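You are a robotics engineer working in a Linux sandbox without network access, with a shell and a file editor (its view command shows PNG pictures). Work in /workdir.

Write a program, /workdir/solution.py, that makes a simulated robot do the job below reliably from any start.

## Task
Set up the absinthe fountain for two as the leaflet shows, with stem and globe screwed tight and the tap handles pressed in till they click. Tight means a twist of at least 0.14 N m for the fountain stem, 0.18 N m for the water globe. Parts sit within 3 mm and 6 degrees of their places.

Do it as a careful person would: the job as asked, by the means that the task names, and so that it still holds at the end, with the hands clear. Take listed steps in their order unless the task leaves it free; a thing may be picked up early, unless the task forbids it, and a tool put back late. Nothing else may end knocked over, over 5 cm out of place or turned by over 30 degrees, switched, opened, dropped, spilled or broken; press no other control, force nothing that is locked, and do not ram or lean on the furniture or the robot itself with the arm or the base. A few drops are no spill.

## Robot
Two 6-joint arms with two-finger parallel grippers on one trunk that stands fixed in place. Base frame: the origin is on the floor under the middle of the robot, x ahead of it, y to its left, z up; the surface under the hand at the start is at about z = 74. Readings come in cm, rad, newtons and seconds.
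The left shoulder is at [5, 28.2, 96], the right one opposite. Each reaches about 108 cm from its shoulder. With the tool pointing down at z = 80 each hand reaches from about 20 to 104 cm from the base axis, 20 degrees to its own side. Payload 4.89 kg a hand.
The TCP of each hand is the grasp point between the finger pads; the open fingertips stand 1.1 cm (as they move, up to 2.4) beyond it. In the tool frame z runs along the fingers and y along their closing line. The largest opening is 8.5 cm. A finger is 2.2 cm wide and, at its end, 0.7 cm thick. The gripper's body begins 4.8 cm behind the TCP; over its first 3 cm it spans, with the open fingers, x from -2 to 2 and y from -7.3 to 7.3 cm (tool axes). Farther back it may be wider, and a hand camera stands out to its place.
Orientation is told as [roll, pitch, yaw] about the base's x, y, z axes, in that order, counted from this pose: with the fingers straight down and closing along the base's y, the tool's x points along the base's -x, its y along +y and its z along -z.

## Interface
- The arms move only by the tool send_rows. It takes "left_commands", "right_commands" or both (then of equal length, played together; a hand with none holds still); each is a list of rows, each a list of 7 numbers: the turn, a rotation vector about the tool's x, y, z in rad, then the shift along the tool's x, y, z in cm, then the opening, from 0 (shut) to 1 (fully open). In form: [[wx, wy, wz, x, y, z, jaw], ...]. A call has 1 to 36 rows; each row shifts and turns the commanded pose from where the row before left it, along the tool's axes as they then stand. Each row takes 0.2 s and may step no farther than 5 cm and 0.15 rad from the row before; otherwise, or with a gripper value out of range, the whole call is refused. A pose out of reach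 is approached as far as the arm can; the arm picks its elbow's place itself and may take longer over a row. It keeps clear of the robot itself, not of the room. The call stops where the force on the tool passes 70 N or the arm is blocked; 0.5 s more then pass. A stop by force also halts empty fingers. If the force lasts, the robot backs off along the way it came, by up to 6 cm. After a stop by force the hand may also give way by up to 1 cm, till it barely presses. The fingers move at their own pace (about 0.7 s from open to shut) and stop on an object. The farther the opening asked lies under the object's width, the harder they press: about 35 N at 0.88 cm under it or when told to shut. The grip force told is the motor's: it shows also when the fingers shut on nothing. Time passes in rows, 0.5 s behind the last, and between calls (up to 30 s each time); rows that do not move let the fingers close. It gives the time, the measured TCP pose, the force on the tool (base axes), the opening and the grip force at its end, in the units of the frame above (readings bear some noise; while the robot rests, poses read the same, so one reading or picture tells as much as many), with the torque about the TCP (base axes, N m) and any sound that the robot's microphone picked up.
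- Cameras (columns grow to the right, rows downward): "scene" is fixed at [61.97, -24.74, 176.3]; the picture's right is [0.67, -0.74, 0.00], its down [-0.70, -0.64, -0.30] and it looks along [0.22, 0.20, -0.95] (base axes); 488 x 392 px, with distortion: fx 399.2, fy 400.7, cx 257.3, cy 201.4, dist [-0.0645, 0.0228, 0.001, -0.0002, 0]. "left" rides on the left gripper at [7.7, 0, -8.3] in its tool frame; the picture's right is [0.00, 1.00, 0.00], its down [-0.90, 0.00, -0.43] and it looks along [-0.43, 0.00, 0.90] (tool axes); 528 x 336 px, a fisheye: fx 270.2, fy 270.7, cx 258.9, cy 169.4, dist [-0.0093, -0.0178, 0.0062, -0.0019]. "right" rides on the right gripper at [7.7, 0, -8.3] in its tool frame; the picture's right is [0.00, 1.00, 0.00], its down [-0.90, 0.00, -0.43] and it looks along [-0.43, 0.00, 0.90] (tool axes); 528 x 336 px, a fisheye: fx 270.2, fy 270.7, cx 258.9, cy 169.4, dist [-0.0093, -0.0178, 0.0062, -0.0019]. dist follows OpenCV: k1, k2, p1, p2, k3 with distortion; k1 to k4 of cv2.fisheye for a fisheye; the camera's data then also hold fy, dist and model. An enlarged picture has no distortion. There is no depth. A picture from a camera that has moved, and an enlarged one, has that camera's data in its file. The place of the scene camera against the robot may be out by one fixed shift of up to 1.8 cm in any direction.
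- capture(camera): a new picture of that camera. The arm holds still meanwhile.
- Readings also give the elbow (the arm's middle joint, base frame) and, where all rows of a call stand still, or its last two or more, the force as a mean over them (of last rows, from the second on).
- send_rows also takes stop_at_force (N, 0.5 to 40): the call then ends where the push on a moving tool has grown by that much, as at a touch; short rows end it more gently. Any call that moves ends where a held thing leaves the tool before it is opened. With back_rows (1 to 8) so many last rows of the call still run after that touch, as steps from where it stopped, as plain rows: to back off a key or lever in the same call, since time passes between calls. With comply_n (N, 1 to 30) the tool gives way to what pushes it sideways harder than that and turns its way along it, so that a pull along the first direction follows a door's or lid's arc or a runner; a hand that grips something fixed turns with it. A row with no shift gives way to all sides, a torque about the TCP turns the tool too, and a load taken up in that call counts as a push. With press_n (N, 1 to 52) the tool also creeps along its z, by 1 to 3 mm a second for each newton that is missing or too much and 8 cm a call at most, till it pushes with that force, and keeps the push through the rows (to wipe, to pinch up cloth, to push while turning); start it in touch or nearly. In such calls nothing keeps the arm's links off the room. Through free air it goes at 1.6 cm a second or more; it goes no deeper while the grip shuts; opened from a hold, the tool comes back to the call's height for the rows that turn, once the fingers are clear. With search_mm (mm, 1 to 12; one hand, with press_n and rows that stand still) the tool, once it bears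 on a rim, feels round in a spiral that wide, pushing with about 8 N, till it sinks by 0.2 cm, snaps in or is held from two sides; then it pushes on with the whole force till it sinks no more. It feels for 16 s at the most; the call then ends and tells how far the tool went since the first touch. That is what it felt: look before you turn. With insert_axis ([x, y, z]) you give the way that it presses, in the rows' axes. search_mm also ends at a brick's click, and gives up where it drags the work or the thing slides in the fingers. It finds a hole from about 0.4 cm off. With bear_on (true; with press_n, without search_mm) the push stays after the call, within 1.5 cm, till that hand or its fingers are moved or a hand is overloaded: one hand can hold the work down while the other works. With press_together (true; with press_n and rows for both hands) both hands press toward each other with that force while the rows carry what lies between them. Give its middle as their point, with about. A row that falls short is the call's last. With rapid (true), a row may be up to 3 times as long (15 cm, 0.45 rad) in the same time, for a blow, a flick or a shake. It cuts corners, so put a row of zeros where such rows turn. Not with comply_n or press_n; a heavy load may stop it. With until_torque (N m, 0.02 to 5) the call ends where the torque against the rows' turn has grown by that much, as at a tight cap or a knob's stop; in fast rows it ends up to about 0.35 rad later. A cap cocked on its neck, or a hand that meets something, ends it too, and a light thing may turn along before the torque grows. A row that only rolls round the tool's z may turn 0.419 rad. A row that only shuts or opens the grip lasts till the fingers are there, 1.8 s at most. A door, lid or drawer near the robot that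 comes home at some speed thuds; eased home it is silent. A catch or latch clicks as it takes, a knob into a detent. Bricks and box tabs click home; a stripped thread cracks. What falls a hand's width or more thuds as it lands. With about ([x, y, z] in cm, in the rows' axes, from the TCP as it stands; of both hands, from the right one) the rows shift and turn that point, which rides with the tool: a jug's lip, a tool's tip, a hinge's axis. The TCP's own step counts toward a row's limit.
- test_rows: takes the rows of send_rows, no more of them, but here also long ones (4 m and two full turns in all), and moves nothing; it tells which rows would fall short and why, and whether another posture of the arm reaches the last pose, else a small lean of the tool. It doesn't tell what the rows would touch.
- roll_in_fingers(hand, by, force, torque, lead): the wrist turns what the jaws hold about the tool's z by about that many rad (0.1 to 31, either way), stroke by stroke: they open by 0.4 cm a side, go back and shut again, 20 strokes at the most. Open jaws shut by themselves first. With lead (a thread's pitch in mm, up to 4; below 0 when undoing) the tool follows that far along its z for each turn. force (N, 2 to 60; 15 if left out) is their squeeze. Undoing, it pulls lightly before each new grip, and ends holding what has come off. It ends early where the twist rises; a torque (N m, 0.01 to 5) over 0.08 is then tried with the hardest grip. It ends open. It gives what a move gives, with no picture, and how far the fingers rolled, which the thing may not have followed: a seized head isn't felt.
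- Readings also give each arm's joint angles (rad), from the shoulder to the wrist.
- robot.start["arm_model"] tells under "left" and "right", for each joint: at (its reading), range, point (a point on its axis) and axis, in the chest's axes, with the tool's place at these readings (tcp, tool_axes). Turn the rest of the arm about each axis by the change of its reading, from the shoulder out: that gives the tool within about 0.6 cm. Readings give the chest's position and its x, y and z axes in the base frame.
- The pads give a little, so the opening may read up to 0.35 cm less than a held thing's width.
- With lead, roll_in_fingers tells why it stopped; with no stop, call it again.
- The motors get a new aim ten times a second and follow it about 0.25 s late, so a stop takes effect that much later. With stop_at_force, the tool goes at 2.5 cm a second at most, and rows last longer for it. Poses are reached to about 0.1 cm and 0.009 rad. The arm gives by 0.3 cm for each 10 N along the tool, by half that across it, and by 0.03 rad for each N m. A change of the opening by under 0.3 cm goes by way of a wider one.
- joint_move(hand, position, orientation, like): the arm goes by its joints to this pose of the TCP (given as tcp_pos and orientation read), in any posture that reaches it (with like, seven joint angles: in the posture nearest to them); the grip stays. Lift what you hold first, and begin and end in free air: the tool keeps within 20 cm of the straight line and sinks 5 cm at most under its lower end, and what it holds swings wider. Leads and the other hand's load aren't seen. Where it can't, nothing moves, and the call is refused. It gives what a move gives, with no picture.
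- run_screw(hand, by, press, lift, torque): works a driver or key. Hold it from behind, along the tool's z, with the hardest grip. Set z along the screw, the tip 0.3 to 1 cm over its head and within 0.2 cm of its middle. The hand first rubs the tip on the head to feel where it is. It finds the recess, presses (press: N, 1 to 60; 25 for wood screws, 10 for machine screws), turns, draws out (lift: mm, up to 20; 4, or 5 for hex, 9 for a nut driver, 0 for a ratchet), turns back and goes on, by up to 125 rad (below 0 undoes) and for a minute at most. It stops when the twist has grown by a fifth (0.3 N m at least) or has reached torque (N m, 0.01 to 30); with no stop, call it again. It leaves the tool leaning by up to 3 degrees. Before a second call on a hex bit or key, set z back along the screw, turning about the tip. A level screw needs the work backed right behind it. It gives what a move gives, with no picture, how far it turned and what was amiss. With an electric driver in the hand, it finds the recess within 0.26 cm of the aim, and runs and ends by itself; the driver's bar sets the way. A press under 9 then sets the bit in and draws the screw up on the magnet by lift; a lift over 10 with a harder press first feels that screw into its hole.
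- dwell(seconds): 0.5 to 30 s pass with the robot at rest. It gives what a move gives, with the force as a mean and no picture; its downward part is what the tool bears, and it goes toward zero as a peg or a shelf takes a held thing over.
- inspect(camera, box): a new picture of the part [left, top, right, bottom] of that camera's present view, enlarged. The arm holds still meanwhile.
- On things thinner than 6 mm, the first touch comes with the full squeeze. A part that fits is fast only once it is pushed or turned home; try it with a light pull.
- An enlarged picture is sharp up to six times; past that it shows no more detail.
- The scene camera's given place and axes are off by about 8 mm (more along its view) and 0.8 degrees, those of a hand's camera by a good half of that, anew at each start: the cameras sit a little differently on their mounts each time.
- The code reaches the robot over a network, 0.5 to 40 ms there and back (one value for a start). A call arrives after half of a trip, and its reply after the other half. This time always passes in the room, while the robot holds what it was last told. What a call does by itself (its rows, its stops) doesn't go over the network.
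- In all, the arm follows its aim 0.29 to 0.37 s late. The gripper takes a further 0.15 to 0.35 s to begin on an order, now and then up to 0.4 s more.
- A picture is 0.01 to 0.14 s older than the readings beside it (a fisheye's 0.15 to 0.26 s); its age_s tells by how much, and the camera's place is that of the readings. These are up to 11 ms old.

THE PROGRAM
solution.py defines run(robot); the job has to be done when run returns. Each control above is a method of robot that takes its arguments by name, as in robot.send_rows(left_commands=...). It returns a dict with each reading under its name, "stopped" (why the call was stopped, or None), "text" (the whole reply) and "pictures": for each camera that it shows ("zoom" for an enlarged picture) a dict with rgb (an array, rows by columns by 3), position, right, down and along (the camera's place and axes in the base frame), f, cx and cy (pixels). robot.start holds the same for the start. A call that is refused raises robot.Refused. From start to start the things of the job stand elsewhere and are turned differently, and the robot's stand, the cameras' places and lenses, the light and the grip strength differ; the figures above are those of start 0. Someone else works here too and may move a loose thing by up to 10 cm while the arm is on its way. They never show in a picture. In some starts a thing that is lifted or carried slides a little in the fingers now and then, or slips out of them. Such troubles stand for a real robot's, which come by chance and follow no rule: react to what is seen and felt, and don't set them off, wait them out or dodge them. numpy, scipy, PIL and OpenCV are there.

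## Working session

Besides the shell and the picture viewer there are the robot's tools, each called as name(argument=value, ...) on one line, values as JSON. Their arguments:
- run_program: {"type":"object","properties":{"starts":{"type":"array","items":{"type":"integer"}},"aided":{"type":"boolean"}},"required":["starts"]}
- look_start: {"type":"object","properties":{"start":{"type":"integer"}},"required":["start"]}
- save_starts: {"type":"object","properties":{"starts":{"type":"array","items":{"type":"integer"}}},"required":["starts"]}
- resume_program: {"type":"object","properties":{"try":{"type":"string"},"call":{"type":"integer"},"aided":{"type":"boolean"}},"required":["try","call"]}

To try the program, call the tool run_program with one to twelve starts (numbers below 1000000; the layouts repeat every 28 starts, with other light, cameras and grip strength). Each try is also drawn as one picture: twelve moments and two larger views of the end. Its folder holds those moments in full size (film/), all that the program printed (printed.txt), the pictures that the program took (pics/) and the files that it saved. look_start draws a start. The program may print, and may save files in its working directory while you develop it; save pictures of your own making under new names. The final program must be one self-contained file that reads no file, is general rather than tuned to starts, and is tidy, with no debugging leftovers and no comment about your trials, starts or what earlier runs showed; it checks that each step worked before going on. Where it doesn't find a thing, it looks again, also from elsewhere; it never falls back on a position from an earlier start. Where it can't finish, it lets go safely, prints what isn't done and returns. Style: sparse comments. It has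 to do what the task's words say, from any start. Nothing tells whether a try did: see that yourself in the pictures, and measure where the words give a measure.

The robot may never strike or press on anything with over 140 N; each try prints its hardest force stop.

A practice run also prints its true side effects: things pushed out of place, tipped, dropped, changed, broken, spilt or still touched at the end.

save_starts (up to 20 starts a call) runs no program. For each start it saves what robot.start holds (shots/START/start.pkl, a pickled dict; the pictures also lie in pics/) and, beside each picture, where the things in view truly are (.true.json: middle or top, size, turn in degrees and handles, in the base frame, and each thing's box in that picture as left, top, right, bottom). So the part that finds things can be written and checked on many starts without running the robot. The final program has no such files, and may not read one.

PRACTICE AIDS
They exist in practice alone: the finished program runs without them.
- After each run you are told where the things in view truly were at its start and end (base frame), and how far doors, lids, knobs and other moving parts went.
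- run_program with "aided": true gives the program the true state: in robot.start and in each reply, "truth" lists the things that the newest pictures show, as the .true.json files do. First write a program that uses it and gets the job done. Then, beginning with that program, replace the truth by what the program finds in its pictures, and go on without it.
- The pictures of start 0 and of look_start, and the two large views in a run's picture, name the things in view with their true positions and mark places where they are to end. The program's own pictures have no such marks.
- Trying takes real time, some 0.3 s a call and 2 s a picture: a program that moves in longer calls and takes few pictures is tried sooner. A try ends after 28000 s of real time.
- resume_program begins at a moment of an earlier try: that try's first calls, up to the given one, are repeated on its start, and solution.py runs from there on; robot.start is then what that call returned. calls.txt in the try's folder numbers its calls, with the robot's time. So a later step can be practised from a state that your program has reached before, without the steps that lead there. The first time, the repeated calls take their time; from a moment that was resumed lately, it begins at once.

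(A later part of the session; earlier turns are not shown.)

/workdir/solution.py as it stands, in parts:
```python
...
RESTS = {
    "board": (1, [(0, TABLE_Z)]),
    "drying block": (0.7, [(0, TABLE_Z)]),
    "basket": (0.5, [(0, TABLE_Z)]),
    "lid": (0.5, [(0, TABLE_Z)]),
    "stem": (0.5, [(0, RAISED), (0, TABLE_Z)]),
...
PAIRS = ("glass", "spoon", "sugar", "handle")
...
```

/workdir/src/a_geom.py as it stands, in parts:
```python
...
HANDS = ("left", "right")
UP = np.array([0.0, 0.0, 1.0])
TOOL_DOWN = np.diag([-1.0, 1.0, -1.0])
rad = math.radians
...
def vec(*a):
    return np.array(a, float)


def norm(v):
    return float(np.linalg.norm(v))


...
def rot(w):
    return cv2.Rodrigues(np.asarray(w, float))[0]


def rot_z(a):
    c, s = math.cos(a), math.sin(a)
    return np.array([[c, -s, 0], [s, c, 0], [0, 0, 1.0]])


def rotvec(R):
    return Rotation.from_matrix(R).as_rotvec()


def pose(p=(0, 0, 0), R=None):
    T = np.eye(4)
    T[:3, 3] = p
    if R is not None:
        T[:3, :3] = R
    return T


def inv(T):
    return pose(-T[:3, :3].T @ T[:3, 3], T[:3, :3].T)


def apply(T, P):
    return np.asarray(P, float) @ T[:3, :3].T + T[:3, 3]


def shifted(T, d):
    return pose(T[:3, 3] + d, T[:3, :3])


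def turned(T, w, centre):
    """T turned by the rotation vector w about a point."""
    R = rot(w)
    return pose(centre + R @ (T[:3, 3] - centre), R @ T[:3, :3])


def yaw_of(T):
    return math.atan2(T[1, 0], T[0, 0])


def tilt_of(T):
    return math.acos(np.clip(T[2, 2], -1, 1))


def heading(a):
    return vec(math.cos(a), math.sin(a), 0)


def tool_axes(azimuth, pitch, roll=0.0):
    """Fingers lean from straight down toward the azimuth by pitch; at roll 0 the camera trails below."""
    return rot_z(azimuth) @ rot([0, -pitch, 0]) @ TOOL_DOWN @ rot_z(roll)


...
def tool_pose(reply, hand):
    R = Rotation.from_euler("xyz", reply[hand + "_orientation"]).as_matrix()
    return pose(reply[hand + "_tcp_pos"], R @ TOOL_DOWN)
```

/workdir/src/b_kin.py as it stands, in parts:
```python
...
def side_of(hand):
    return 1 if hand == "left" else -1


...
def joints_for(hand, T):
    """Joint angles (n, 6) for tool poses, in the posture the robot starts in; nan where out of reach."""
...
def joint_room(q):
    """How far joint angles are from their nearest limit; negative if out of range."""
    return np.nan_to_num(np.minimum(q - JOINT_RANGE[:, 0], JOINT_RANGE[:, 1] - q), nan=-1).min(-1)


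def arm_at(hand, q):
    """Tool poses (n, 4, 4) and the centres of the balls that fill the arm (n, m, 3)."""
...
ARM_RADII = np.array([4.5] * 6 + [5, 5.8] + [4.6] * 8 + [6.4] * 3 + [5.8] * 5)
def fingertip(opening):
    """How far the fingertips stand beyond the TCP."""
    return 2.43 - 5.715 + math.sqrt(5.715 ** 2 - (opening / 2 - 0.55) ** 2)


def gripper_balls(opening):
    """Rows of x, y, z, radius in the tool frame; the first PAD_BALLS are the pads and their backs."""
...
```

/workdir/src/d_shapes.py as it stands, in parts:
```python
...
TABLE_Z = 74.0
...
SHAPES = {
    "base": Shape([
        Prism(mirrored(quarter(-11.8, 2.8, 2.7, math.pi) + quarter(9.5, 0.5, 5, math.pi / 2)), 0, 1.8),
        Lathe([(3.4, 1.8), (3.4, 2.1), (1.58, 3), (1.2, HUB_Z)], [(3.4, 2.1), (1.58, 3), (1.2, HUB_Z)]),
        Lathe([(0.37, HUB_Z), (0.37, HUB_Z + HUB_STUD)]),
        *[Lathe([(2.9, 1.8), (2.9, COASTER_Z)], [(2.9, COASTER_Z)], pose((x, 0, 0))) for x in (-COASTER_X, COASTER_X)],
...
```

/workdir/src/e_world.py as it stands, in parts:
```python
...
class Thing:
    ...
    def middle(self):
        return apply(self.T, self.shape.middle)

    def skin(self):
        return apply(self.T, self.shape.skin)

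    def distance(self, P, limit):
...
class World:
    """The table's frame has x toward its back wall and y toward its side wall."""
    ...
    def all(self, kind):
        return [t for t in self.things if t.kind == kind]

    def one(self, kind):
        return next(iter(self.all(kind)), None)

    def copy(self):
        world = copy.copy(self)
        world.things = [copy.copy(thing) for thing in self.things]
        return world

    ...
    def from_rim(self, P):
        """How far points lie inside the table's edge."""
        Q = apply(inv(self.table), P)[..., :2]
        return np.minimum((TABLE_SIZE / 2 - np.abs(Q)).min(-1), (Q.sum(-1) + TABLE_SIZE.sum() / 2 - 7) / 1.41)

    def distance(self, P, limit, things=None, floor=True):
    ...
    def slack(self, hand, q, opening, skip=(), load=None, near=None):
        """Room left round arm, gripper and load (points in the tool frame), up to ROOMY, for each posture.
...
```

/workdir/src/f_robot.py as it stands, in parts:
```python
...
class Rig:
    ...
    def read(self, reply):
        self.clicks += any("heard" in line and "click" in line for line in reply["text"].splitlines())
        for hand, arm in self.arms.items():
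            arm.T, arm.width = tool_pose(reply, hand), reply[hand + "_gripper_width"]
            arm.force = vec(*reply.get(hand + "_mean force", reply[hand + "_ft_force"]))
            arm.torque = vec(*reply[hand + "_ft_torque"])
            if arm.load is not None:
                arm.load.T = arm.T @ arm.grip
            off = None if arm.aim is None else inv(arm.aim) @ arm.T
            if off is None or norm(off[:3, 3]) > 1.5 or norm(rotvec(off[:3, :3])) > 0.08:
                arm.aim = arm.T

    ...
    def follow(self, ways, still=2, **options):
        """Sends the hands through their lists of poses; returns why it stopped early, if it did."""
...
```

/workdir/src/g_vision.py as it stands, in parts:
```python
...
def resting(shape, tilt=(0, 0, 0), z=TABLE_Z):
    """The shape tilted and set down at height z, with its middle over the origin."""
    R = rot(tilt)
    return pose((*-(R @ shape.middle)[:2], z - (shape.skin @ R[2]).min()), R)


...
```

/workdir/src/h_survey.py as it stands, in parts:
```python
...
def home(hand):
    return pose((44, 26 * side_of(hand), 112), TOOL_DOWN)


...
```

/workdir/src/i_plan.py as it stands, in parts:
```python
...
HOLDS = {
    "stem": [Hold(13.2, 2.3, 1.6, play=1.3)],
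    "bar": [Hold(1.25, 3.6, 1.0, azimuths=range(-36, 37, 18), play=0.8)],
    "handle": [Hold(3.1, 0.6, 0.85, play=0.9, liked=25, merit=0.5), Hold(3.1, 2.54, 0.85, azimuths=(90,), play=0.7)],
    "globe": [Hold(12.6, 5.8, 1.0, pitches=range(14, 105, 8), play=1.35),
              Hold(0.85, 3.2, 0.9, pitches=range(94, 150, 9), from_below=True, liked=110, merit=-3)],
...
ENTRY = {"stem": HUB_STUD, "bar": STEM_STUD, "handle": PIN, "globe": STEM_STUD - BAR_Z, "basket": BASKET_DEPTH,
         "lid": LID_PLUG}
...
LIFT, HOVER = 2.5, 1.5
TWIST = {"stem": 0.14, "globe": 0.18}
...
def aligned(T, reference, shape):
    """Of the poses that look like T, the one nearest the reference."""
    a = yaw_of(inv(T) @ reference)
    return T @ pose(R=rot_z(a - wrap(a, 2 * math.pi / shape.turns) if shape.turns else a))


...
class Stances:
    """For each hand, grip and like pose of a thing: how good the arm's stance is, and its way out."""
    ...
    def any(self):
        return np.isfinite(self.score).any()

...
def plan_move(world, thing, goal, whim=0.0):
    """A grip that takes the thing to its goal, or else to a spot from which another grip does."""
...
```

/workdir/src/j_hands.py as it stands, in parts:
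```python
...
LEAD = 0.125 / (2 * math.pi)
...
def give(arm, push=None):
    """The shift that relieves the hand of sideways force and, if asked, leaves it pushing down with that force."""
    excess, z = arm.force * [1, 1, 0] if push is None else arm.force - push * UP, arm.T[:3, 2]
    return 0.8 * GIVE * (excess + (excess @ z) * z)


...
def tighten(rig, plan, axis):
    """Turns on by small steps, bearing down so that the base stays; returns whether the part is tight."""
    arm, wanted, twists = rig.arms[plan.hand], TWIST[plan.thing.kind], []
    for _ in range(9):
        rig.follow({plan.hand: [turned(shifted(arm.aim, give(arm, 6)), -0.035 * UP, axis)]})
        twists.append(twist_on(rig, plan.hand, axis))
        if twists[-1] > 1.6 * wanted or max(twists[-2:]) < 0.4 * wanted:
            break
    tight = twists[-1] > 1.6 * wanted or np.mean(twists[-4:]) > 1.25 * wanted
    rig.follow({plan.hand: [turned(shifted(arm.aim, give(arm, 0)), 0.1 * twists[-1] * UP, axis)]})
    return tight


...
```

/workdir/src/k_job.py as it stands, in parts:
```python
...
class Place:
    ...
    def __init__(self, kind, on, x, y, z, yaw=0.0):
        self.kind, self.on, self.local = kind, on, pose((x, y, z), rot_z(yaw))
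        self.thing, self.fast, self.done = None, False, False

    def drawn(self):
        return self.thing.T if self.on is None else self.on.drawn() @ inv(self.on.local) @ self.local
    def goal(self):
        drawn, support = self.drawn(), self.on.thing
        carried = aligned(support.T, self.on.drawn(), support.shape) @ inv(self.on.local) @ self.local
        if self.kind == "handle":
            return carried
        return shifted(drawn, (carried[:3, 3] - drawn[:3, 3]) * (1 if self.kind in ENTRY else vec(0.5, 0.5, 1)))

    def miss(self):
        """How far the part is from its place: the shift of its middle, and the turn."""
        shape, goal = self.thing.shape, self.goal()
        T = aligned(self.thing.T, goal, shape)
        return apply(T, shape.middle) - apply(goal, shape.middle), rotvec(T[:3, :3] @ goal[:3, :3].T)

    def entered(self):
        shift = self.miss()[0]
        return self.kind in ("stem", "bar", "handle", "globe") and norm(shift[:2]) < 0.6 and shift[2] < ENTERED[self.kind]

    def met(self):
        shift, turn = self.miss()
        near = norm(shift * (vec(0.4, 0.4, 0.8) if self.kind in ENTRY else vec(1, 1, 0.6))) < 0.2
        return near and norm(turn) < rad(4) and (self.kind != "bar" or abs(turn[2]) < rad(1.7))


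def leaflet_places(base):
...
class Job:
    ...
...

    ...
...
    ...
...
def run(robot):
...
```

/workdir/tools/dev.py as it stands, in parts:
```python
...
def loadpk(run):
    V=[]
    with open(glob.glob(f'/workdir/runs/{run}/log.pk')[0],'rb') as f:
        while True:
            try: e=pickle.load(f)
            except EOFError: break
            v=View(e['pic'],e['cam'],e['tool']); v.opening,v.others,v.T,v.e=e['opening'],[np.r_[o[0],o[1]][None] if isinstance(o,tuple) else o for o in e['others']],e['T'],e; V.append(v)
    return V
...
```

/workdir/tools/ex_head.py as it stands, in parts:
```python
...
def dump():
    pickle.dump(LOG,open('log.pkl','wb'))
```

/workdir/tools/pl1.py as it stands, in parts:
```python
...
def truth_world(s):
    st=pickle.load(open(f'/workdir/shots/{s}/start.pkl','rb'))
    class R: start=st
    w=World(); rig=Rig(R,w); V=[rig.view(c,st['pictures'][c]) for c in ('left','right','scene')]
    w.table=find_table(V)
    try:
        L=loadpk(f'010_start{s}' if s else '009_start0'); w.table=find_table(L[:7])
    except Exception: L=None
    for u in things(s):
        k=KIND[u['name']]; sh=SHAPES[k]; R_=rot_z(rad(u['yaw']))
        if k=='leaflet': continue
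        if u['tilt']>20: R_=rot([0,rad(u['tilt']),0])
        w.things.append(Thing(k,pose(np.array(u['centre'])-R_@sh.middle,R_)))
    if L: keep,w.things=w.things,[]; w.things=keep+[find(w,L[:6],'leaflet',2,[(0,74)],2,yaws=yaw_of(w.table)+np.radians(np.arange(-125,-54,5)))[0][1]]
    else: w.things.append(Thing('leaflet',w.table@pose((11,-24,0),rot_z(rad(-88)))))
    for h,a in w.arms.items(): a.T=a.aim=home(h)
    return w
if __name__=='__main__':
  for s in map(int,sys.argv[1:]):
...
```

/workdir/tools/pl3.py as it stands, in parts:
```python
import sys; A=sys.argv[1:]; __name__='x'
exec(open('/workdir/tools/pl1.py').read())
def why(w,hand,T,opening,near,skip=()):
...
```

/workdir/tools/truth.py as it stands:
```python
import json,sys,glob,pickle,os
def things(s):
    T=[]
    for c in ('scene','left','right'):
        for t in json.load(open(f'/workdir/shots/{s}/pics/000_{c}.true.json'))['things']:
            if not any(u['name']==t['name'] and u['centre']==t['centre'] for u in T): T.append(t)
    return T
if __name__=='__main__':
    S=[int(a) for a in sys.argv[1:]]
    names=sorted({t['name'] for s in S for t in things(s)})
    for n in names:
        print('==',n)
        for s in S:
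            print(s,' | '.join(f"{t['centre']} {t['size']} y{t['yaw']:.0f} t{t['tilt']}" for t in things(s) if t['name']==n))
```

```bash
    plans = (plan_move(world, thing, goal, whim) for thing in loose_parts(world, place))
    return next((plan for plan in plans if plan is not None), None)


def trapped_parts(world, places):
    """The loose parts that the growing fountain will shut in, each with the world as it will then be."""
    ahead, trapped = world.copy(), {}
    for n, place in enumerate(p for p in places if p.thing is None):
        plan = first_plan(ahead, place, place.drawn()) if n else None
        thing = loose_parts(ahead, place)[0] if plan is None else plan.thing
        if n and plan is None:
            trapped[world.things[ahead.things.index(thing)]] = ahead.copy()
        thing.T, thing.placed = place.drawn(), True
    return trapped


class Job:
    def __init__(self, robot):
        self.world = World()
        self.rig = Rig(robot, self.world)
        self.places, self.trapped = [], None

    def undone(self):
        return [place for place in self.places if not place.done]

    def free_hands(self):
        """A part that is on its place stays there; any other goes back to where it was taken."""
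        for arm in self.world.arms.values():
            if arm.load is not None and arm.load.placed:
                let_go(self.rig, arm.plan)
            elif arm.load is not None:
                set_down(self.rig, arm.plan, arm.plan.start)
        go_home(self.rig)

    def doubt(self, thing):
        """A part on the fountain is to be looked at again; a loose one is to be searched for."""
        for place in self.places:
            if place.thing is thing and thing.placed:
                place.done = False
            elif place.thing is thing:
                place.thing, place.fast, place.done = None, False, False
        if not thing.placed and thing.kind != "base":
            self.world.things.remove(thing)
            self.world.missing.append((thing.kind, thing.middle()))

    def check(self, place):
        """Measures a part on its place against what it rests on."""
        world, thing, support = self.world, place.thing, place.on.thing
        views = close_ups(self.rig, thing, support)
        measure_support(world, views, support)
        if thing.kind in TWIST:
            thing.T = shifted(place.goal(), np.clip(height_over(thing, place.goal()), 0, 0.6) * UP)
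        share = measure(world, views, thing, vec(0.3, 0.3, 0.3, 0.03, 0.03, 0.15), widest=0.25)
        place.done = share > FAINT and place.fast and place.met()
        if place.done and thing.kind in ENTRY:
            thing.T = turned(place.goal(), place.miss()[1] * UP * (thing.shape.turns > 0), place.goal()[:3, 3])
        return share > FAINT

    def look_again(self, place):
        rig, thing, skip = self.rig, place.thing, [place.thing, place.on.thing]
        first, second = sorted(HANDS, key=lambda hand: norm(arm_foot(hand) - thing.middle()))
        vantage(rig, self.world, first, thing.middle(), (26, 34, 44), 0.6, skip=skip)
        watch(rig, second, thing.middle(), skip)
        if not self.check(place):
            thing.placed = False
            raise Lost(thing, "is no longer at its place")
        go_home(rig)

    def fasten(self, plan, place, clicks):
        rig, thing = self.rig, plan.thing
        place.thing, thing.placed = thing, True
        if thing.kind in TWIST:
            go_home(rig, [other(plan.hand)])
            screw(rig, plan, place.goal())
        elif thing.kind == "handle" and not place.fast:
            press(rig, plan, place.goal(), clicks)
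        place.fast = True
        let_go(rig, plan)
        if thing.kind not in TWIST:
            thing.T = aligned(place.goal(), thing.T, thing.shape)
            self.check(place)
        if thing.kind in ("handle", "globe"):
            bar = next(p for p in self.places if p.kind == "bar")
            bar.done = thing.kind == "handle" and bar.met()

    def mend(self, place, whim):
        """Grips a part that sits on its place once more, turns it right and fastens it."""
        rig, thing = self.rig, place.thing
        plan = plan_again(self.world, thing, whim)
        if plan is None:
            raise Trouble(f"no hand can get at the {thing.kind}")
        take(rig, plan)
        clicks, aim = rig.clicks, rig.arms[plan.hand].aim
        if thing.shape.turns:
            rig.line(plan.hand, turned(aim, -place.miss()[1] * UP, thing.middle()), 0.3, until_torque=0.12)
        watch(rig, other(plan.hand), thing.middle(), [place.on.thing])
        self.fasten(plan, place, clicks)

    def install(self, place, whim):
        rig, thing = self.rig, place.thing
        if thing is None:
            plan = first_plan(self.world, place, place.goal(), whim)
        else:
            plan = plan_move(self.world, thing, place.goal(), whim)
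        if plan is None:
            raise Trouble(f"no grip takes the {place.kind} to its place")
        take(rig, plan)
        place.thing, place.fast, plan.thing.placed = None, False, False
        lift(rig, plan)
        if plan.final:
            clicks = rig.clicks
            put(rig, plan, place)
            self.fasten(plan, place, clicks)
        else:
            set_down(rig, plan, plan.goal)

    def rescue(self, whim):
        """Moves a part out from behind the fountain while a hand still gets there; returns whether it did."""
        for thing, later in self.trapped.items():
            plan = plan_aside(self.world, thing, Stances(self.world, thing, thing.T, LIFT), 0, whim, later)
            if plan is not None:
                take(self.rig, plan)
                lift(self.rig, plan)
                set_down(self.rig, plan, plan.goal)
                del self.trapped[thing]
                return True
        return False

    def advance(self, whim):
        """Does what comes next, going by the state that things are in."""
        rig, world = self.rig, self.world
        self.free_hands()
        check_base(rig)
        while world.missing:
            search(rig, *world.missing[-1])
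            world.missing.pop()
            self.trapped = None
        place = self.undone()[0]
        if place.thing is not None:
            self.look_again(place)
            if not place.done:
                self.mend(place, whim) if place.entered() else self.install(place, whim)
            return
        if self.trapped is None:
            self.trapped = trapped_parts(world, self.places)
        self.trapped = {thing: later for thing, later in self.trapped.items() if not thing.placed}
        if not self.rescue(whim):
            self.install(place, whim)


def run(robot):
    job, goes = Job(robot), collections.Counter()
    try:
        survey(job.rig)
    except (Trouble, robot.Refused) as trouble:
        print(f"Nothing is done: {trouble}")
        return
    job.places, troubles = leaflet_places(job.world.one("base")), collections.Counter()
    while job.undone() and goes[job.undone()[0]] < 10:
        place = job.undone()[0]
        goes[place] += 1
        try:
            job.advance(0.4 * troubles[place])
        except (Trouble, robot.Refused) as trouble:
            print(f"At the {place.kind}: {trouble}")
            troubles[place] += 1
            if isinstance(trouble, Lost):
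                job.doubt(trouble.thing)
    try:
        job.free_hands()
    except (Trouble, robot.Refused) as trouble:
        print(f"The hands are not clear: {trouble}")
    print("Not done: " + ", ".join(place.kind for place in job.undone()) if job.undone() else "The fountain is set up.")
E
sed -i 's/^import copy$/import collections\nimport copy/' src/a_geom.py; head -8 src/a_geom.py
```

```text
"""Sets up the absinthe fountain for two. Lengths are in cm, poses are 4x4 matrices in the base frame."""
import collections
import copy
import itertools
import math

import cv2
import numpy as np
```

```bash
cd /workdir; python3 - <<'E'
def sub(path, a, b, n=1):
    s=open(path).read(); assert s.count(a)>=1, (path,a); open(path,'w').write(s.replace(a,b) if n==0 else s.replace(a,b,n))
j='src/j_hands.py'; k='src/k_job.py'
sub(j,'''    tight = twists[-1] > 1.6 * wanted or np.mean(twists[-4:]) > 1.25 * wanted
    rig.follow({plan.hand: [turned(shifted(arm.aim, give(arm, 0)), 0.1 * twists[-1] * UP, axis)]})
    return tight
''','''    return twists[-1] > 1.6 * wanted or np.mean(twists[-4:]) > 1.25 * wanted
''')
sub(k,'''        self.thing, self.fast, self.done = None, False, False

    def drawn''','''        self.thing, self.fast, self.done, self.retries = None, False, False, 0

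    def drawn''')
sub(k,'''        shift, turn = self.miss()
        near = norm(shift * (vec(0.4, 0.4, 0.8) if self.kind in ENTRY else vec(1, 1, 0.6))) < 0.2
        return near and norm(turn) < rad(4) and (self.kind != "bar" or abs(turn[2]) < rad(1.7))
''','''        """Whether the part is well within its tolerance; after some retries, just within will do."""
        (shift, turn), ease = self.miss(), min(self.retries, 3)
        near = norm(shift * (vec(0.4, 0.4, 0.8) if self.kind in ENTRY else vec(1, 1, 0.6))) < 0.2 + 0.03 * ease
        return near and norm(turn) < rad(4 + 0.5 * ease) and (self.kind != "bar" or abs(turn[2]) < rad(1.7 + ease))
''')
sub(k,'''            if not place.done:
                self.mend(place, whim) if place.entered() else self.install(place, whim)
''','''            if not place.done:
                place.retries += 1
                (self.mend if place.entered() else self.install)(place, whim)
''')
sub(k,'goes[job.undone()[0]] < 10','goes[job.undone()[0]] < 12')
sub(k,'''place.goal()[:3, 3])
        return share''','''place.goal()[:3, 3])
            for above in self.places:
                if above.on is place and above.done:
                    above.thing.T = above.goal()
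        return share''')
E
cat > tools/fake.py <<'E'
"""Offline check of the job's logic: kinematic robot, oracle vision. usage: fake.py [-v] [-d] starts..."""
exec(open('/workdir/tools/pl1.py').read().split("if __name__")[0])
import traceback,os
VERB='-v' in sys.argv; DIST='-d' in sys.argv
class Fake:
    class Refused(Exception): pass
    def __init__(s,n):
        s.w=truth_world(n); s.start=pickle.load(open(f'/workdir/shots/{n}/start.pkl','rb')); s.rng=np.random.default_rng(n); s.t=0; s.calls=0; s.pics=0
        if len(s.w.all('handle'))<2 or len(s.w.things)<18: print('  (truth has',len(s.w.things),'things)')
        s.places=leaflet_places(s.w.one('base')); s.hold={h:None for h in HANDS}; s.cmd={h:home(h) for h in HANDS}; s.F={h:0 for h in HANDS}; s.tq={h:0 for h in HANDS}
        for t in s.w.things: t.turn=0; t.clicked=False; t.rest=t.T.copy()
        s.start={**s.start,**s.reply(None,'')}; s.hits=set(); s.slips=set()
    def reply(s,stopped,text):
        r=dict(stopped=stopped,text=text,time=s.t)
        for h,a in s.w.arms.items():
            r[h+'_tcp_pos']=a.T[:3,3].tolist(); r[h+'_orientation']=Rotation.from_matrix(a.T[:3,:3]@TOOL_DOWN.T).as_euler('xyz').tolist()
            r[h+'_ft_force']=[0,0,s.F[h]]; r[h+'_ft_torque']=[0,0,s.tq[h]]; r[h+'_gripper_width']=a.width
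        return r
    def seat(s,t):
        for p in s.places:
            if p.kind==t.kind and norm((t.middle()-apply(p.drawn(),t.shape.middle))[:2])<0.35:
                z=p.drawn()[2,3]
                if t.kind in TWIST: z+=max(0,0.5-LEAD*t.turn)
                if t.kind=='handle' and not t.clicked: z+=0.3
                return z-t.T[2,3],p
        if norm((t.middle()-apply(t.rest,t.shape.middle))[:2])<0.4: return t.rest[2,3]-t.T[2,3],None
        return TABLE_Z-t.skin()[:,2].min(),None
    def grab(s,h,jaw):
        a=s.w.arms[h]
        if s.hold[h] is not None:
            if jaw>a.width: t=s.hold[h]; t.T=shifted(t.T,s.seat(t)[0]*UP); s.hold[h]=a.load=None; a.width=jaw; s.F[h]=s.tq[h]=0; s.cmd[h]=a.T
            return
        if jaw<a.width-0.01:
            tip=fingertip(max(jaw,0.1)); G=np.mgrid[-1.1:1.1:9j,-a.width/2:a.width/2:0.04,tip-3.75:tip:31j].reshape(3,-1).T
            for t in s.w.things:
                if norm(t.middle()-a.T[:3,3])<t.shape.radius+4:
                    y=G[t.distance(apply(a.T,G),0.1)<0.02,1]
                    if len(y) and np.ptp(y)>jaw:
                        s.hold[h]=a.load=t; a.width=np.ptp(y); a.grip=shifted(inv(a.T)@t.T,vec(0,-(y.min()+y.max())/2,0)); return
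        a.width=jaw
    def send_rows(s,left_commands=None,right_commands=None,stop_at_force=None,until_torque=None):
        s.calls+=1; stopped=None; text=''; C={h:c for h,c in (('left',left_commands),('right',right_commands)) if c}
        n=len(next(iter(C.values()))); assert 1<=n<=36 and all(len(c)==n for c in C.values()); assert stop_at_force is None or .5<=stop_at_force<=40
        for k in range(n):
            s.t+=0.2
            for h,c in C.items():
                r=vec(*c[k]); a=s.w.arms[h]; assert np.isfinite(r).all() and 0<=r[6]<=1
                if norm(r[:3])>0.15 or norm(r[3:6])>5: print('  REFUSED',norm(r[:3]),norm(r[3:6])); raise s.Refused('row too long')
                before=s.cmd[h]; T=s.cmd[h]=before@pose(r[3:6],rot(r[:3])); t=s.hold[h]; q=joints_for(h,T)
                if joint_room(q)[0]<0: print('  OUT OF REACH',h,T[:3,3],q); s.cmd[h]=before; stopped='blocked'; break
                a.T=T
                if t is not None:
                    t.T=T@a.grip; deep,p=s.seat(t); s.F[h]=0
                    if p and t.kind in TWIST and deep>-0.3:
                        t.turn+=yaw_of(before@inv(T)); s.tq[h]=max(0,t.turn-0.5/LEAD)*0.65; deep=min(deep,0) if norm(r[:3])>0 else deep
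                        if until_torque and s.tq[h]>until_torque+0.05: stopped='torque'
                    if deep>0:
                        a.T=shifted(T,deep*UP); t.T=a.T@a.grip; s.F[h]=deep/0.025
                        if stop_at_force and s.F[h]>stop_at_force: stopped='force'; s.F[h]=0
                        if t.kind=='handle' and p and s.F[h]>15 and not t.clicked: t.clicked=True; text='heard: click'
                    if DIST and t not in s.slips and not p and -deep>2 and s.rng.random()<0.02 and t.kind not in ('bar',):
                        s.slips.add(t); s.hold[h]=a.load=None; a.width=r[6]*8.5; stopped='left the tool'
                        rests=RESTS[t.kind][2] or RESTS[t.kind][1][:1]; tilt,z=rests[0]
                        s.drop(t,pose(R=rot_z(s.rng.uniform(0,6.3)))@resting(t.shape,(rad(tilt),0,0),z),'slip')
                s.grab(h,r[6]*8.5)
                if norm(r[:6])>0:
                    B=gripper_balls(a.width); P=np.vstack([apply(a.T,B[:,:3]),arm_at(h,q)[1][0]]); rr=np.r_[B[:,3],ARM_RADII]
                    for u in s.w.things:
                        if u is not s.hold[h] and (h,u) not in s.hits and (d:=(u.distance(P,rr)-rr).min())<-0.05: s.hits.add((h,u)); print('  HIT',h,u.kind,round(d,2),'call',s.calls,TAG[0])
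                    if (P[:,2]-rr).min()<73.97: print('  HIT table',TAG[0])
            if stopped: break
        if stopped:
            for h in C: s.cmd[h]=s.w.arms[h].T
        s.t+=0.5+(0.7 if n==1 else 0)
        return s.reply(stopped,text)
    def drop(s,t,T0,why):
        for r in np.r_[np.full(30,10),np.full(100,30)]:
            c=t.middle()*[1,1,0]+s.rng.uniform(3,r)*heading(s.rng.uniform(0,6.3)); T=shifted(T0,c); P=apply(T,t.shape.skin)
            if s.w.from_rim(P).min()>2 and s.w.distance(P,np.full(len(P),3.),[u for u in s.w.things if u is not t],False).min()>2: t.T=t.rest=T; print('  *',why,t.kind,c[:2].round(),f'tilt {math.degrees(tilt_of(T)):.0f}'); return
    def capture(s,camera): s.pics+=1; return dict(pictures={camera:s.start['pictures'][camera].copy()})
    def inspect(s,camera,box): s.pics+=1; return dict(pictures={'zoom':s.start['pictures'][camera].copy()})
TAG=['']
def fit(world,views,thing,freedom,widest,frame=None):
    c=[u for u in R.w.things if u.kind==thing.kind]; u=min(c,key=lambda u:norm(u.middle()-thing.middle()))
    if norm(u.middle()-thing.middle())>0.7 or abs(tilt_of(u.T)-tilt_of(thing.T))>0.3: return 0.1
    thing.T=aligned(u.T,thing.T,u.shape); return 0.55
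def find(world,views,kind,step,rests,count,centre=None,reach=0.,yaws=None):
    return [(0.5,Thing(kind,u.T)) for u in R.w.all(kind) if norm((u.middle()-centre)[:2])<reach and all(norm(u.middle()-t.middle())>1 for t in world.all(kind))]
def survey(rig):
    rig.world.table=R.w.table
    for k in RESTS:
        while k not in FURNITURE and len(R.w.all(k))<(2 if k in PAIRS else 1):
            t=Thing(k,pose((70,0,74))); t.turn=0; t.clicked=False; R.w.things.append(t); R.drop(t,resting(t.shape),'added')
    rig.world.things=[Thing(t.kind,t.T) for t in R.w.things]
_take=take
def take(rig,p):
    G=inv(p.grip); k=p.thing.kind
    LINE.append(f"{k[:3]}:{p.hand[0].upper()}{math.degrees(math.acos(-G[2,2])):.0f}{'f' if G[2,0]>1e-3 else ''}"+(f'h{HOLDS[k].index(p.hold)}' if len(HOLDS[k])>1 else '')+(f'a{math.degrees(p.arc):.0f}' if k in TWIST and p.final else '')+('' if p.final else '>'))
    u=min(R.w.all(k),key=lambda u:norm(u.middle()-p.thing.middle()))
    if DIST and R.rng.random()<0.15 and not p.thing.placed: R.drop(u,shifted(resting(u.shape,rotvec(u.T[:3,:3])),0*UP),'moved')
    return _take(rig,p)
def traced(name):
    f=globals()[name]
    def g(*a,**k):
        TAG[0]=name; t0=time.process_time(); r=f(*a,**k); CPU[name]+=time.process_time()-t0
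        if VERB: print('   ',name,f'{R.t:.0f}s cpu {time.process_time()-t0:.1f}',r if name=='vantage' else '')
        if name=='vantage' and not r: LINE.append('(blind)')
        return r
    globals()[name]=g
for _n in ('take','put','set_down','screw','press','vantage','let_go','search','trapped_parts','plan_move','go_home'): traced(_n)
for n in [int(a) for a in sys.argv[1:] if a[0]!='-']:
    R=Fake(n); LINE=[]; CPU=collections.Counter(); t0=time.process_time(); print(f'== {n}',flush=True)
    try: run(R)
    except Exception: traceback.print_exc()
    off=[p.kind for p in R.places if min(norm(t.middle()-apply(p.drawn(),t.shape.middle)) for t in R.w.all(p.kind))>0.3]
    print(' ',' '.join(LINE)); print(f'  sim {R.t:.0f}s calls {R.calls} pics {R.pics} cpu {time.process_time()-t0:.0f}s',{k:round(v) for k,v in CPU.items() if v>5},'OFF' if off else 'OK',off or '',flush=True)
E
export OMP_NUM_THREADS=1; (timeout 500 python3 tools/fake.py 7 14 > /tmp/f1.txt 2>&1 &) ; timeout 500 python3 tools/fake.py -v 3 2>&1 | tail -120; cat /tmp/f1.txt
```

```text
Traceback (most recent call last):
  File "/workdir/tools/fake.py", line 112, in <module>
    R=Fake(n); LINE=[]; CPU=collections.Counter(); t0=time.process_time(); print(f'== {n}',flush=True)
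  File "/workdir/tools/fake.py", line 8, in __init__
    s.w=truth_world(n); s.start=pickle.load(open(f'/workdir/shots/{n}/start.pkl','rb')); s.rng=np.random.default_rng(n); s.t=0; s.calls=0; s.pics=0
        ~~~~~~~~~~~^^^
  File "<string>", line 16, in truth_world
  File "/workdir/tools/fake.py", line 88, in find
    return [(0.5,Thing(kind,u.T)) for u in R.w.all(kind) if norm((u.middle()-centre)[:2])<reach and all(norm(u.middle()-t.middle())>1 for t in world.all(kind))]
                                           ^
NameError: name 'R' is not defined
  (truth has 17 things)
== 7
```

```bash
cd /workdir; pkill -f tools/fake.py; cat > tools/mkworlds.py <<'E'
exec(open('/workdir/tools/pl1.py').read().split("if __name__")[0])
W={}
for s in range(20):
    w=truth_world(s)
    for t in w.things:
        if tilt_of(t.T)>0.3:
            try:
                L=loadpk(f'010_start{s}' if s else '009_start0'); keep=w.things; w.things=[u for u in keep if u is not t]
                t.T=find(w,L[:6],'globe',1,[(round(math.degrees(tilt_of(t.T))),74)],2,t.middle(),3)[0][1].T; w.things=keep
            except Exception as e: print(s,e)
    W[s]=(w.table,[(t.kind,t.T) for t in w.things]); print(s,len(w.things),[k for k in SHAPES if len(w.all(k))<(2 if k in PAIRS else 1)])
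pickle.dump(W,open('/workdir/tools/worlds.pk','wb'))
E
export OMP_NUM_THREADS=1; timeout 500 python3 tools/mkworlds.py; python3 - <<'E'
s=open('/workdir/tools/fake.py').read()
s=s.replace('''import traceback,os
''','''import traceback,os
WORLDS=pickle.load(open('/workdir/tools/worlds.pk','rb'))
def truth_world(n):
    w=World(); w.table=WORLDS[n][0]; w.things=[Thing(k,T) for k,T in WORLDS[n][1]]
    for h,a in w.arms.items(): a.T=a.aim=home(h)
    return w
''').replace('''        if len(s.w.all('handle'))<2 or len(s.w.things)<18: print('  (truth has',len(s.w.things),'things)')
''','')
open('/workdir/tools/fake.py','w').write(s)
E
(timeout 400 python3 tools/fake.py 7 14 > /tmp/f1.txt 2>&1 &) ; timeout 400 python3 tools/fake.py -v 3 2>&1 | grep -v "cpu 0\.[0-4]" | tail -90; cat /tmp/f1.txt
```

```text
0 17 ['board']
1 17 ['board']
2 17 ['board']
3 17 ['board']
4 16 ['board', 'drying block']
5 17 ['board']
6 17 ['board']
7 17 ['board']
8 16 ['board', 'drying block']
9 17 ['board']
10 17 ['board']
11 17 ['board']
12 17 ['board']
13 17 ['board']
14 16 ['board', 'drying block']
15 17 ['board']
16 17 ['board']
17 17 ['spoon rest']
18 17 ['board']
19 17 ['board']
== 3
    plan_move 0s cpu 1.6 
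    plan_move 0s cpu 0.7 
    plan_move 0s cpu 0.6 
    plan_move 0s cpu 1.9 
    plan_move 0s cpu 2.3 
    plan_move 0s cpu 3.0 
    plan_move 0s cpu 1.9 
    plan_move 0s cpu 5.7 
    plan_move 0s cpu 0.6 
    plan_move 0s cpu 1.6 
    plan_move 0s cpu 0.5 
    plan_move 0s cpu 1.6 
    trapped_parts 0s cpu 21.8 
    plan_move 0s cpu 2.4 
    screw 183s cpu 1.3 
    plan_move 207s cpu 1.6 
    put 240s cpu 0.5 
    plan_move 252s cpu 0.8 
    plan_move 299s cpu 0.6 
    put 334s cpu 0.6 
    plan_move 351s cpu 2.1 
    put 384s cpu 0.9 
    screw 549s cpu 1.2 
    plan_move 587s cpu 2.4 
    plan_move 633s cpu 3.0 
    put 660s cpu 0.7 
    plan_move 673s cpu 1.9 
    put 699s cpu 0.5 
    plan_move 713s cpu 6.5 
    put 745s cpu 5.2 
    plan_move 758s cpu 0.6 
    put 785s cpu 0.5 
    plan_move 798s cpu 2.1 
    put 826s cpu 1.3 
    plan_move 839s cpu 0.6 
    put 864s cpu 0.5 
    plan_move 877s cpu 1.6 
    put 906s cpu 1.6 
The fountain is set up.
  ste:L38a135 bar:R38 han:R22h0 han:L22h0 glo:L54h0a135 bas:R22 lid:R22 gla:R46 gla:R46 spo:R38h0 spo:R38h0 sug:R46 sug:L46
  sim 919s calls 324 pics 125 cpu 69s {'plan_move': 48, 'trapped_parts': 22, 'put': 13} OK 
== 7
The fountain is set up.
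  ste:L38a135 bar:L38 han:R22h0 han:L22h0 glo:L38h0a120 bas:L22 lid:R22 gla:L54 gla:L54 spo:R38h0 spo:R38h0 sug:R38 sug:R54f
  sim 938s calls 328 pics 125 cpu 56s {'plan_move': 40, 'trapped_parts': 19, 'put': 8} OK 
== 14
```

```bash
cd /workdir; export OMP_NUM_THREADS=1; sleep 20; cat /tmp/f1.txt | tail -8; (timeout 560 python3 tools/fake.py 0 1 2 4 5 6 > /tmp/f1.txt 2>&1 &) ; timeout 550 python3 tools/fake.py 8 10 11 17 15 > /tmp/f2.txt 2>&1; cat /tmp/f1.txt /tmp/f2.txt
```

```text
== 7
The fountain is set up.
  ste:L38a135 bar:L38 han:R22h0 han:L22h0 glo:L38h0a120 bas:L22 lid:R22 gla:L54 gla:L54 spo:R38h0 spo:R38h0 sug:R38 sug:R54f
  sim 938s calls 328 pics 125 cpu 56s {'plan_move': 40, 'trapped_parts': 19, 'put': 8} OK 
== 14
== 0
The fountain is set up.
  ste:L38a135 bar:L38 han:R22h0 han:L22h0 glo:L78h0a75 bas:L46 lid:R22 gla:R46 gla:L46 spo:R38h0 spo:R38h0 sug:R38 sug:R54f
  sim 980s calls 364 pics 125 cpu 93s {'plan_move': 65, 'trapped_parts': 33, 'put': 16, 'screw': 5} OK 
== 1
At the stem: there is no free way for the right arm
The fountain is set up.
  ste:L38a135 ste:L46> bar:L38f han:L30h0 han:L22h0 glo:L46h0a135 bas:L22 lid:L22 gla:L46 gla:R62 spo:R38h1 spo:L38h1 sug:R54f sug:L38
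  sim 974s calls 335 pics 130 cpu 91s {'go_home': 6, 'plan_move': 50, 'trapped_parts': 20, 'vantage': 7, 'put': 17} OK 
== 2
The fountain is set up.
  lid:L46> ste:L38a135 bar:L38 han:L38h0 han:L22h0 glo:L46h0a135 bas:L22 lid:L30 gla:R46 gla:L54 spo:R38h0 spo:R38h0 sug:R38f sug:R54f
  sim 960s calls 336 pics 130 cpu 95s {'plan_move': 57, 'trapped_parts': 25, 'put': 17, 'screw': 5} OK 
== 4
The fountain is set up.
  sug:R12f> sug:R22f> ste:R38a135 bar:L38 han:L38h0 han:L22h0 glo:R38h0a135 bas:R22 lid:R12 gla:L62 gla:L46 spo:L46h0 spo:L38h0 sug:L54f sug:R46
  sim 996s calls 350 pics 135 cpu 102s {'plan_move': 66, 'trapped_parts': 31, 'put': 17} OK 
== 5
== 8
The fountain is set up.
  ste:R38a135 glo:R46h0> bar:L30 han:L22h0 han:L38h1 glo:R38h0a135 bas:L22 lid:L22 gla:R46 gla:L46 spo:L38h0 spo:R30h0 sug:L54f sug:L46
  sim 943s calls 337 pics 130 cpu 90s {'plan_move': 65, 'trapped_parts': 33, 'put': 13} OK 
== 10
The fountain is set up.
  ste:L38a135 bar:L38 han:R22h0 han:L22h0 glo:L94h1> glo:R38h0a135 bas:L22 lid:L46 gla:R46f gla:R46 spo:R38h0 spo:R38h0 sug:R38 sug:R54f
  sim 965s calls 336 pics 130 cpu 105s {'plan_move': 75, 'trapped_parts': 30, 'put': 17} OK 
== 11
The fountain is set up.
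  ste:L38a135 bar:L30 han:L22h0 han:L22h0 glo:L46h0a135 bas:L22 lid:L22 gla:L46 gla:L46 spo:L38h0 spo:L38h0 sug:L54f sug:R46
  sim 929s calls 324 pics 125 cpu 103s {'plan_move': 72, 'trapped_parts': 35, 'put': 16, 'screw': 5} OK 
== 17
The fountain is set up.
  sug:R30> ste:L38a135 bar:L38 han:L30h0 han:L22h0 glo:L103h1> glo:L86h0a75 bas:L22 lid:L22 gla:L46 gla:R54 spo:R38h0 spo:R38h0 sug:R38 sug:L38
  sim 1058s calls 390 pics 135 cpu 130s {'go_home': 6, 'plan_move': 91, 'trapped_parts': 46, 'vantage': 6, 'put': 16, 'screw': 6} OK 
== 15
```

```bash
cd /workdir; export OMP_NUM_THREADS=1; pkill -f tools/fake.py; (timeout 200 python3 -u tools/fake.py -v 14 > /tmp/f1.txt 2>&1 &) ; timeout 200 python3 -u tools/fake.py -v 5 > /tmp/f2.txt 2>&1; grep -v "cpu 0\.[0-9]" /tmp/f1.txt | head -50;  grep -v "cpu 0\.[0-9]" /tmp/f2.txt | head -50
```

```text
== 14
    plan_move 0s cpu 5.8 
    plan_move 0s cpu 1.0 
    plan_move 0s cpu 1.3 
    plan_move 0s cpu 2.5 
    plan_move 0s cpu 4.4 
    plan_move 0s cpu 3.4 
    plan_move 0s cpu 7.8 
    plan_move 0s cpu 5.7 
    plan_move 0s cpu 2.4 
    plan_move 0s cpu 1.6 
    plan_move 0s cpu 4.0 
    plan_move 0s cpu 1.9 
    trapped_parts 0s cpu 41.8 
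    plan_move 0s cpu 2.8 
    screw 181s cpu 2.9 
    plan_move 206s cpu 5.9 
At the bar: no grip takes the bar to its place
    plan_move 206s cpu 5.6 
At the bar: no grip takes the bar to its place
    plan_move 206s cpu 6.1 
At the bar: no grip takes the bar to its place
    plan_move 206s cpu 5.8 
At the bar: no grip takes the bar to its place
    plan_move 206s cpu 6.3 
At the bar: no grip takes the bar to its place
    plan_move 206s cpu 5.7 
At the bar: no grip takes the bar to its place
    plan_move 206s cpu 2.4 
    plan_move 253s cpu 1.1 
    plan_move 299s cpu 1.3 
    put 331s cpu 1.1 
    plan_move 349s cpu 2.2 
    put 378s cpu 1.0 
    screw 541s cpu 2.6 
== 5
    plan_move 0s cpu 3.9 
    plan_move 0s cpu 1.0 
    plan_move 0s cpu 1.4 
    plan_move 0s cpu 3.0 
    plan_move 0s cpu 4.9 
    plan_move 0s cpu 5.6 
    plan_move 0s cpu 7.8 
    plan_move 0s cpu 4.6 
    plan_move 0s cpu 2.0 
    plan_move 0s cpu 1.4 
    plan_move 0s cpu 3.9 
    trapped_parts 0s cpu 40.6 
    plan_move 42s cpu 3.2 
    screw 224s cpu 2.9 
    plan_move 249s cpu 4.3 
    put 287s cpu 2.0 
    plan_move 301s cpu 1.1 
    plan_move 349s cpu 1.5 
    put 381s cpu 1.4 
    plan_move 398s cpu 2.9 
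    put 428s cpu 1.5 
    screw 591s cpu 2.6 
    plan_move 630s cpu 4.7 
    plan_move 677s cpu 5.7 
    put 704s cpu 1.6 
    plan_move 716s cpu 7.7 
    put 747s cpu 5.2 
    plan_move 760s cpu 4.9 
    put 790s cpu 1.1 
    plan_move 804s cpu 2.2 
    put 833s cpu 1.7 
    plan_move 846s cpu 1.5 
    put 874s cpu 1.1 
    plan_move 887s cpu 2.3 
    put 916s cpu 1.6 
The fountain is set up.
  sug:R30> ste:L38a135 bar:L38 han:L38h1 han:L30h0 glo:L38h0a135 bas:L22 lid:L22 gla:L54 gla:L46 spo:R38h0 spo:R38h0 sug:L46 sug:R46
  sim 966s calls 337 pics 130 cpu 124s {'plan_move': 83, 'trapped_parts': 41, 'vantage': 5, 'put': 21, 'screw': 6} OK 
```

```bash
cd /workdir; export OMP_NUM_THREADS=1; cat > /tmp/d14.py <<'E'
import sys; sys.argv=['x']
exec(open('/workdir/tools/fake.py').read())
w=truth_world(14); print(w.table[:3,3],math.degrees(yaw_of(w.table))); P=leaflet_places(w.one('base')); print([(t.kind,t.middle()[:2].round().tolist()) for t in w.things])
st=w.one('stem'); st.T=P[0].drawn(); st.placed=True
bar=w.one('bar'); print(math.degrees(yaw_of(bar.T)),math.degrees(yaw_of(w.one('base').T)))
_route=World.route
def route(self,hand,start,goal,opening,load=None,skip=()):
    r=_route(self,hand,start,goal,opening,load,skip)
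    q=joints_for(hand,np.array([start,goal]))
    print(hand,start[:3,3],goal[:3,3],'z',goal[:3,2],'ok' if r is not None else 'NONE',self.slack(hand,q,opening,skip,load),q[1]); return r
World.route=route
S=Stances(w,bar,bar.T,LIFT); E=Stances(w,bar,P[1].drawn(),4.7); print(np.isfinite(S.score).sum((1,2)),np.isfinite(E.score).sum((1,2)),(np.isfinite(S.score).any(-1)&np.isfinite(E.score).any(-1)).sum(1))
print(plan_move(w,bar,P[1].drawn()))
E
timeout 200 python3 /tmp/d14.py
```

```text
[ 80.705 -16.84   74.   ] -91.0
[('base', [75.0, -8.0]), ('bar', [70.0, -17.0]), ('basket', [72.0, 7.0]), ('lid', [82.0, 10.0]), ('glass', [54.0, -13.0]), ('spoon', [55.0, 12.0]), ('sugar', [51.0, 1.0]), ('glass', [43.0, -13.0]), ('spoon', [55.0, 6.0]), ('sugar', [39.0, -1.0]), ('stem', [104.0, -10.0]), ('handle', [94.0, 14.0]), ('handle', [93.0, 1.0]), ('globe', [99.0, -24.0]), ('spoon rest', [55.0, 9.0]), ('leaflet', [55.0, -35.0])]
-2.0 -180.0
[6 0] [60 86] [6 0]
left [ 44.  26. 112.] [ 67.15  -18.72   83.351] z [ 0.51   0.344 -0.788] NONE [2.5   1.913] [0.797 1.076 0.891 2.107 2.221 1.343]
left [ 44.  26. 112.] [ 67.15  -18.72   83.351] z [ 0.51   0.344 -0.788] NONE [2.5   1.913] [ 0.797  1.076  0.891  2.107  2.221 -1.799]Traceback (most recent call last):
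  File "/tmp/d14.py", line 13, in <module>
    print(plan_move(w,bar,P[1].drawn()))
          ~~~~~~~~~^^^^^^^^^^^^^^^^^^^^
  File "<string>", line 109, in g
NameError: name 'CPU' is not defined
```

```bash
cd /workdir; export OMP_NUM_THREADS=1; python3 - <<'E'
s=open('/workdir/src/h_survey.py').read()
s=s.replace('''    return pose((44, 26 * side_of(hand), 112), TOOL_DOWN)''','''    return pose((36, 23.5 * side_of(hand), 123), tool_axes(-0.42 * side_of(hand), 0.45))''')
open('/workdir/src/h_survey.py','w').write(s)
E
cat > /tmp/prof.py <<'E'
import sys; sys.argv=['x']
exec(open('/workdir/tools/fake.py').read())
for h in HANDS: q=joints_for(h,home(h)); print(q,joint_room(q)); B=arm_at(h,q)[1][0]; print(B.min(0),B.max(0))
import cProfile,pstats
R=Fake(14); LINE=[]; CPU=collections.Counter()
cProfile.run('run(R)','/tmp/prof.out'); print(LINE); pstats.Stats('/tmp/prof.out').sort_stats('tottime').print_stats(14)
E
timeout 400 python3 /tmp/prof.py | cut -c1-170
```

```text
[[ 0.039 -0.654  1.941  1.709  1.408 -0.346]] [0.859]
[-20.4    26.996 105.638] [ 28.172  43.538 147.051]
[[ 0.039 -0.654  1.941  1.709  1.408 -0.346]] [0.859]
[-20.4   -43.538 105.638] [ 28.172 -26.996 147.051]
The fountain is set up.
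['ste:R38a135', 'bar:L38', '(blind)', 'han:L30h0', 'han:L30h0', 'glo:R30h0a135', 'bas:L22', 'lid:L22', 'gla:L46', 'gla:L46', 'spo:L38h0', 'spo:L30h0', 'sug:L54f', 'sug:L4
Mon Dec 21 21:19:46 2026    /tmp/prof.out

         14797395 function calls (14788790 primitive calls) in 146.438 seconds

   Ordered by: internal time
   List reduced from 448 to 14 due to restriction <14>

   ncalls  tottime  percall  cumtime  percall filename:lineno(function)
   669635   27.279    0.000   27.279    0.000 {method 'reduce' of 'numpy.ufunc' objects}
     4999   13.877    0.003   77.199    0.015 /workdir/src/e_world.py:89(distance)
    85103    9.721    0.000   58.452    0.001 /workdir/src/e_world.py:20(distance)
    19483    9.433    0.000   36.268    0.002 /workdir/src/d_shapes.py:110(distance)
    25734    9.194    0.000   15.729    0.001 /workdir/src/d_shapes.py:5(polygon_distance)
     2965    7.241    0.002  111.539    0.038 /workdir/src/e_world.py:104(slack)
     3240    6.049    0.002    6.049    0.002 {built-in method scipy.spatial._distance_pybind.cdist_euclidean}
    11432    5.225    0.000   16.299    0.001 /workdir/src/b_kin.py:52(arm_at)
   171367    4.083    0.000    4.323    0.000 /workdir/src/a_geom.py:75(apply)
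```

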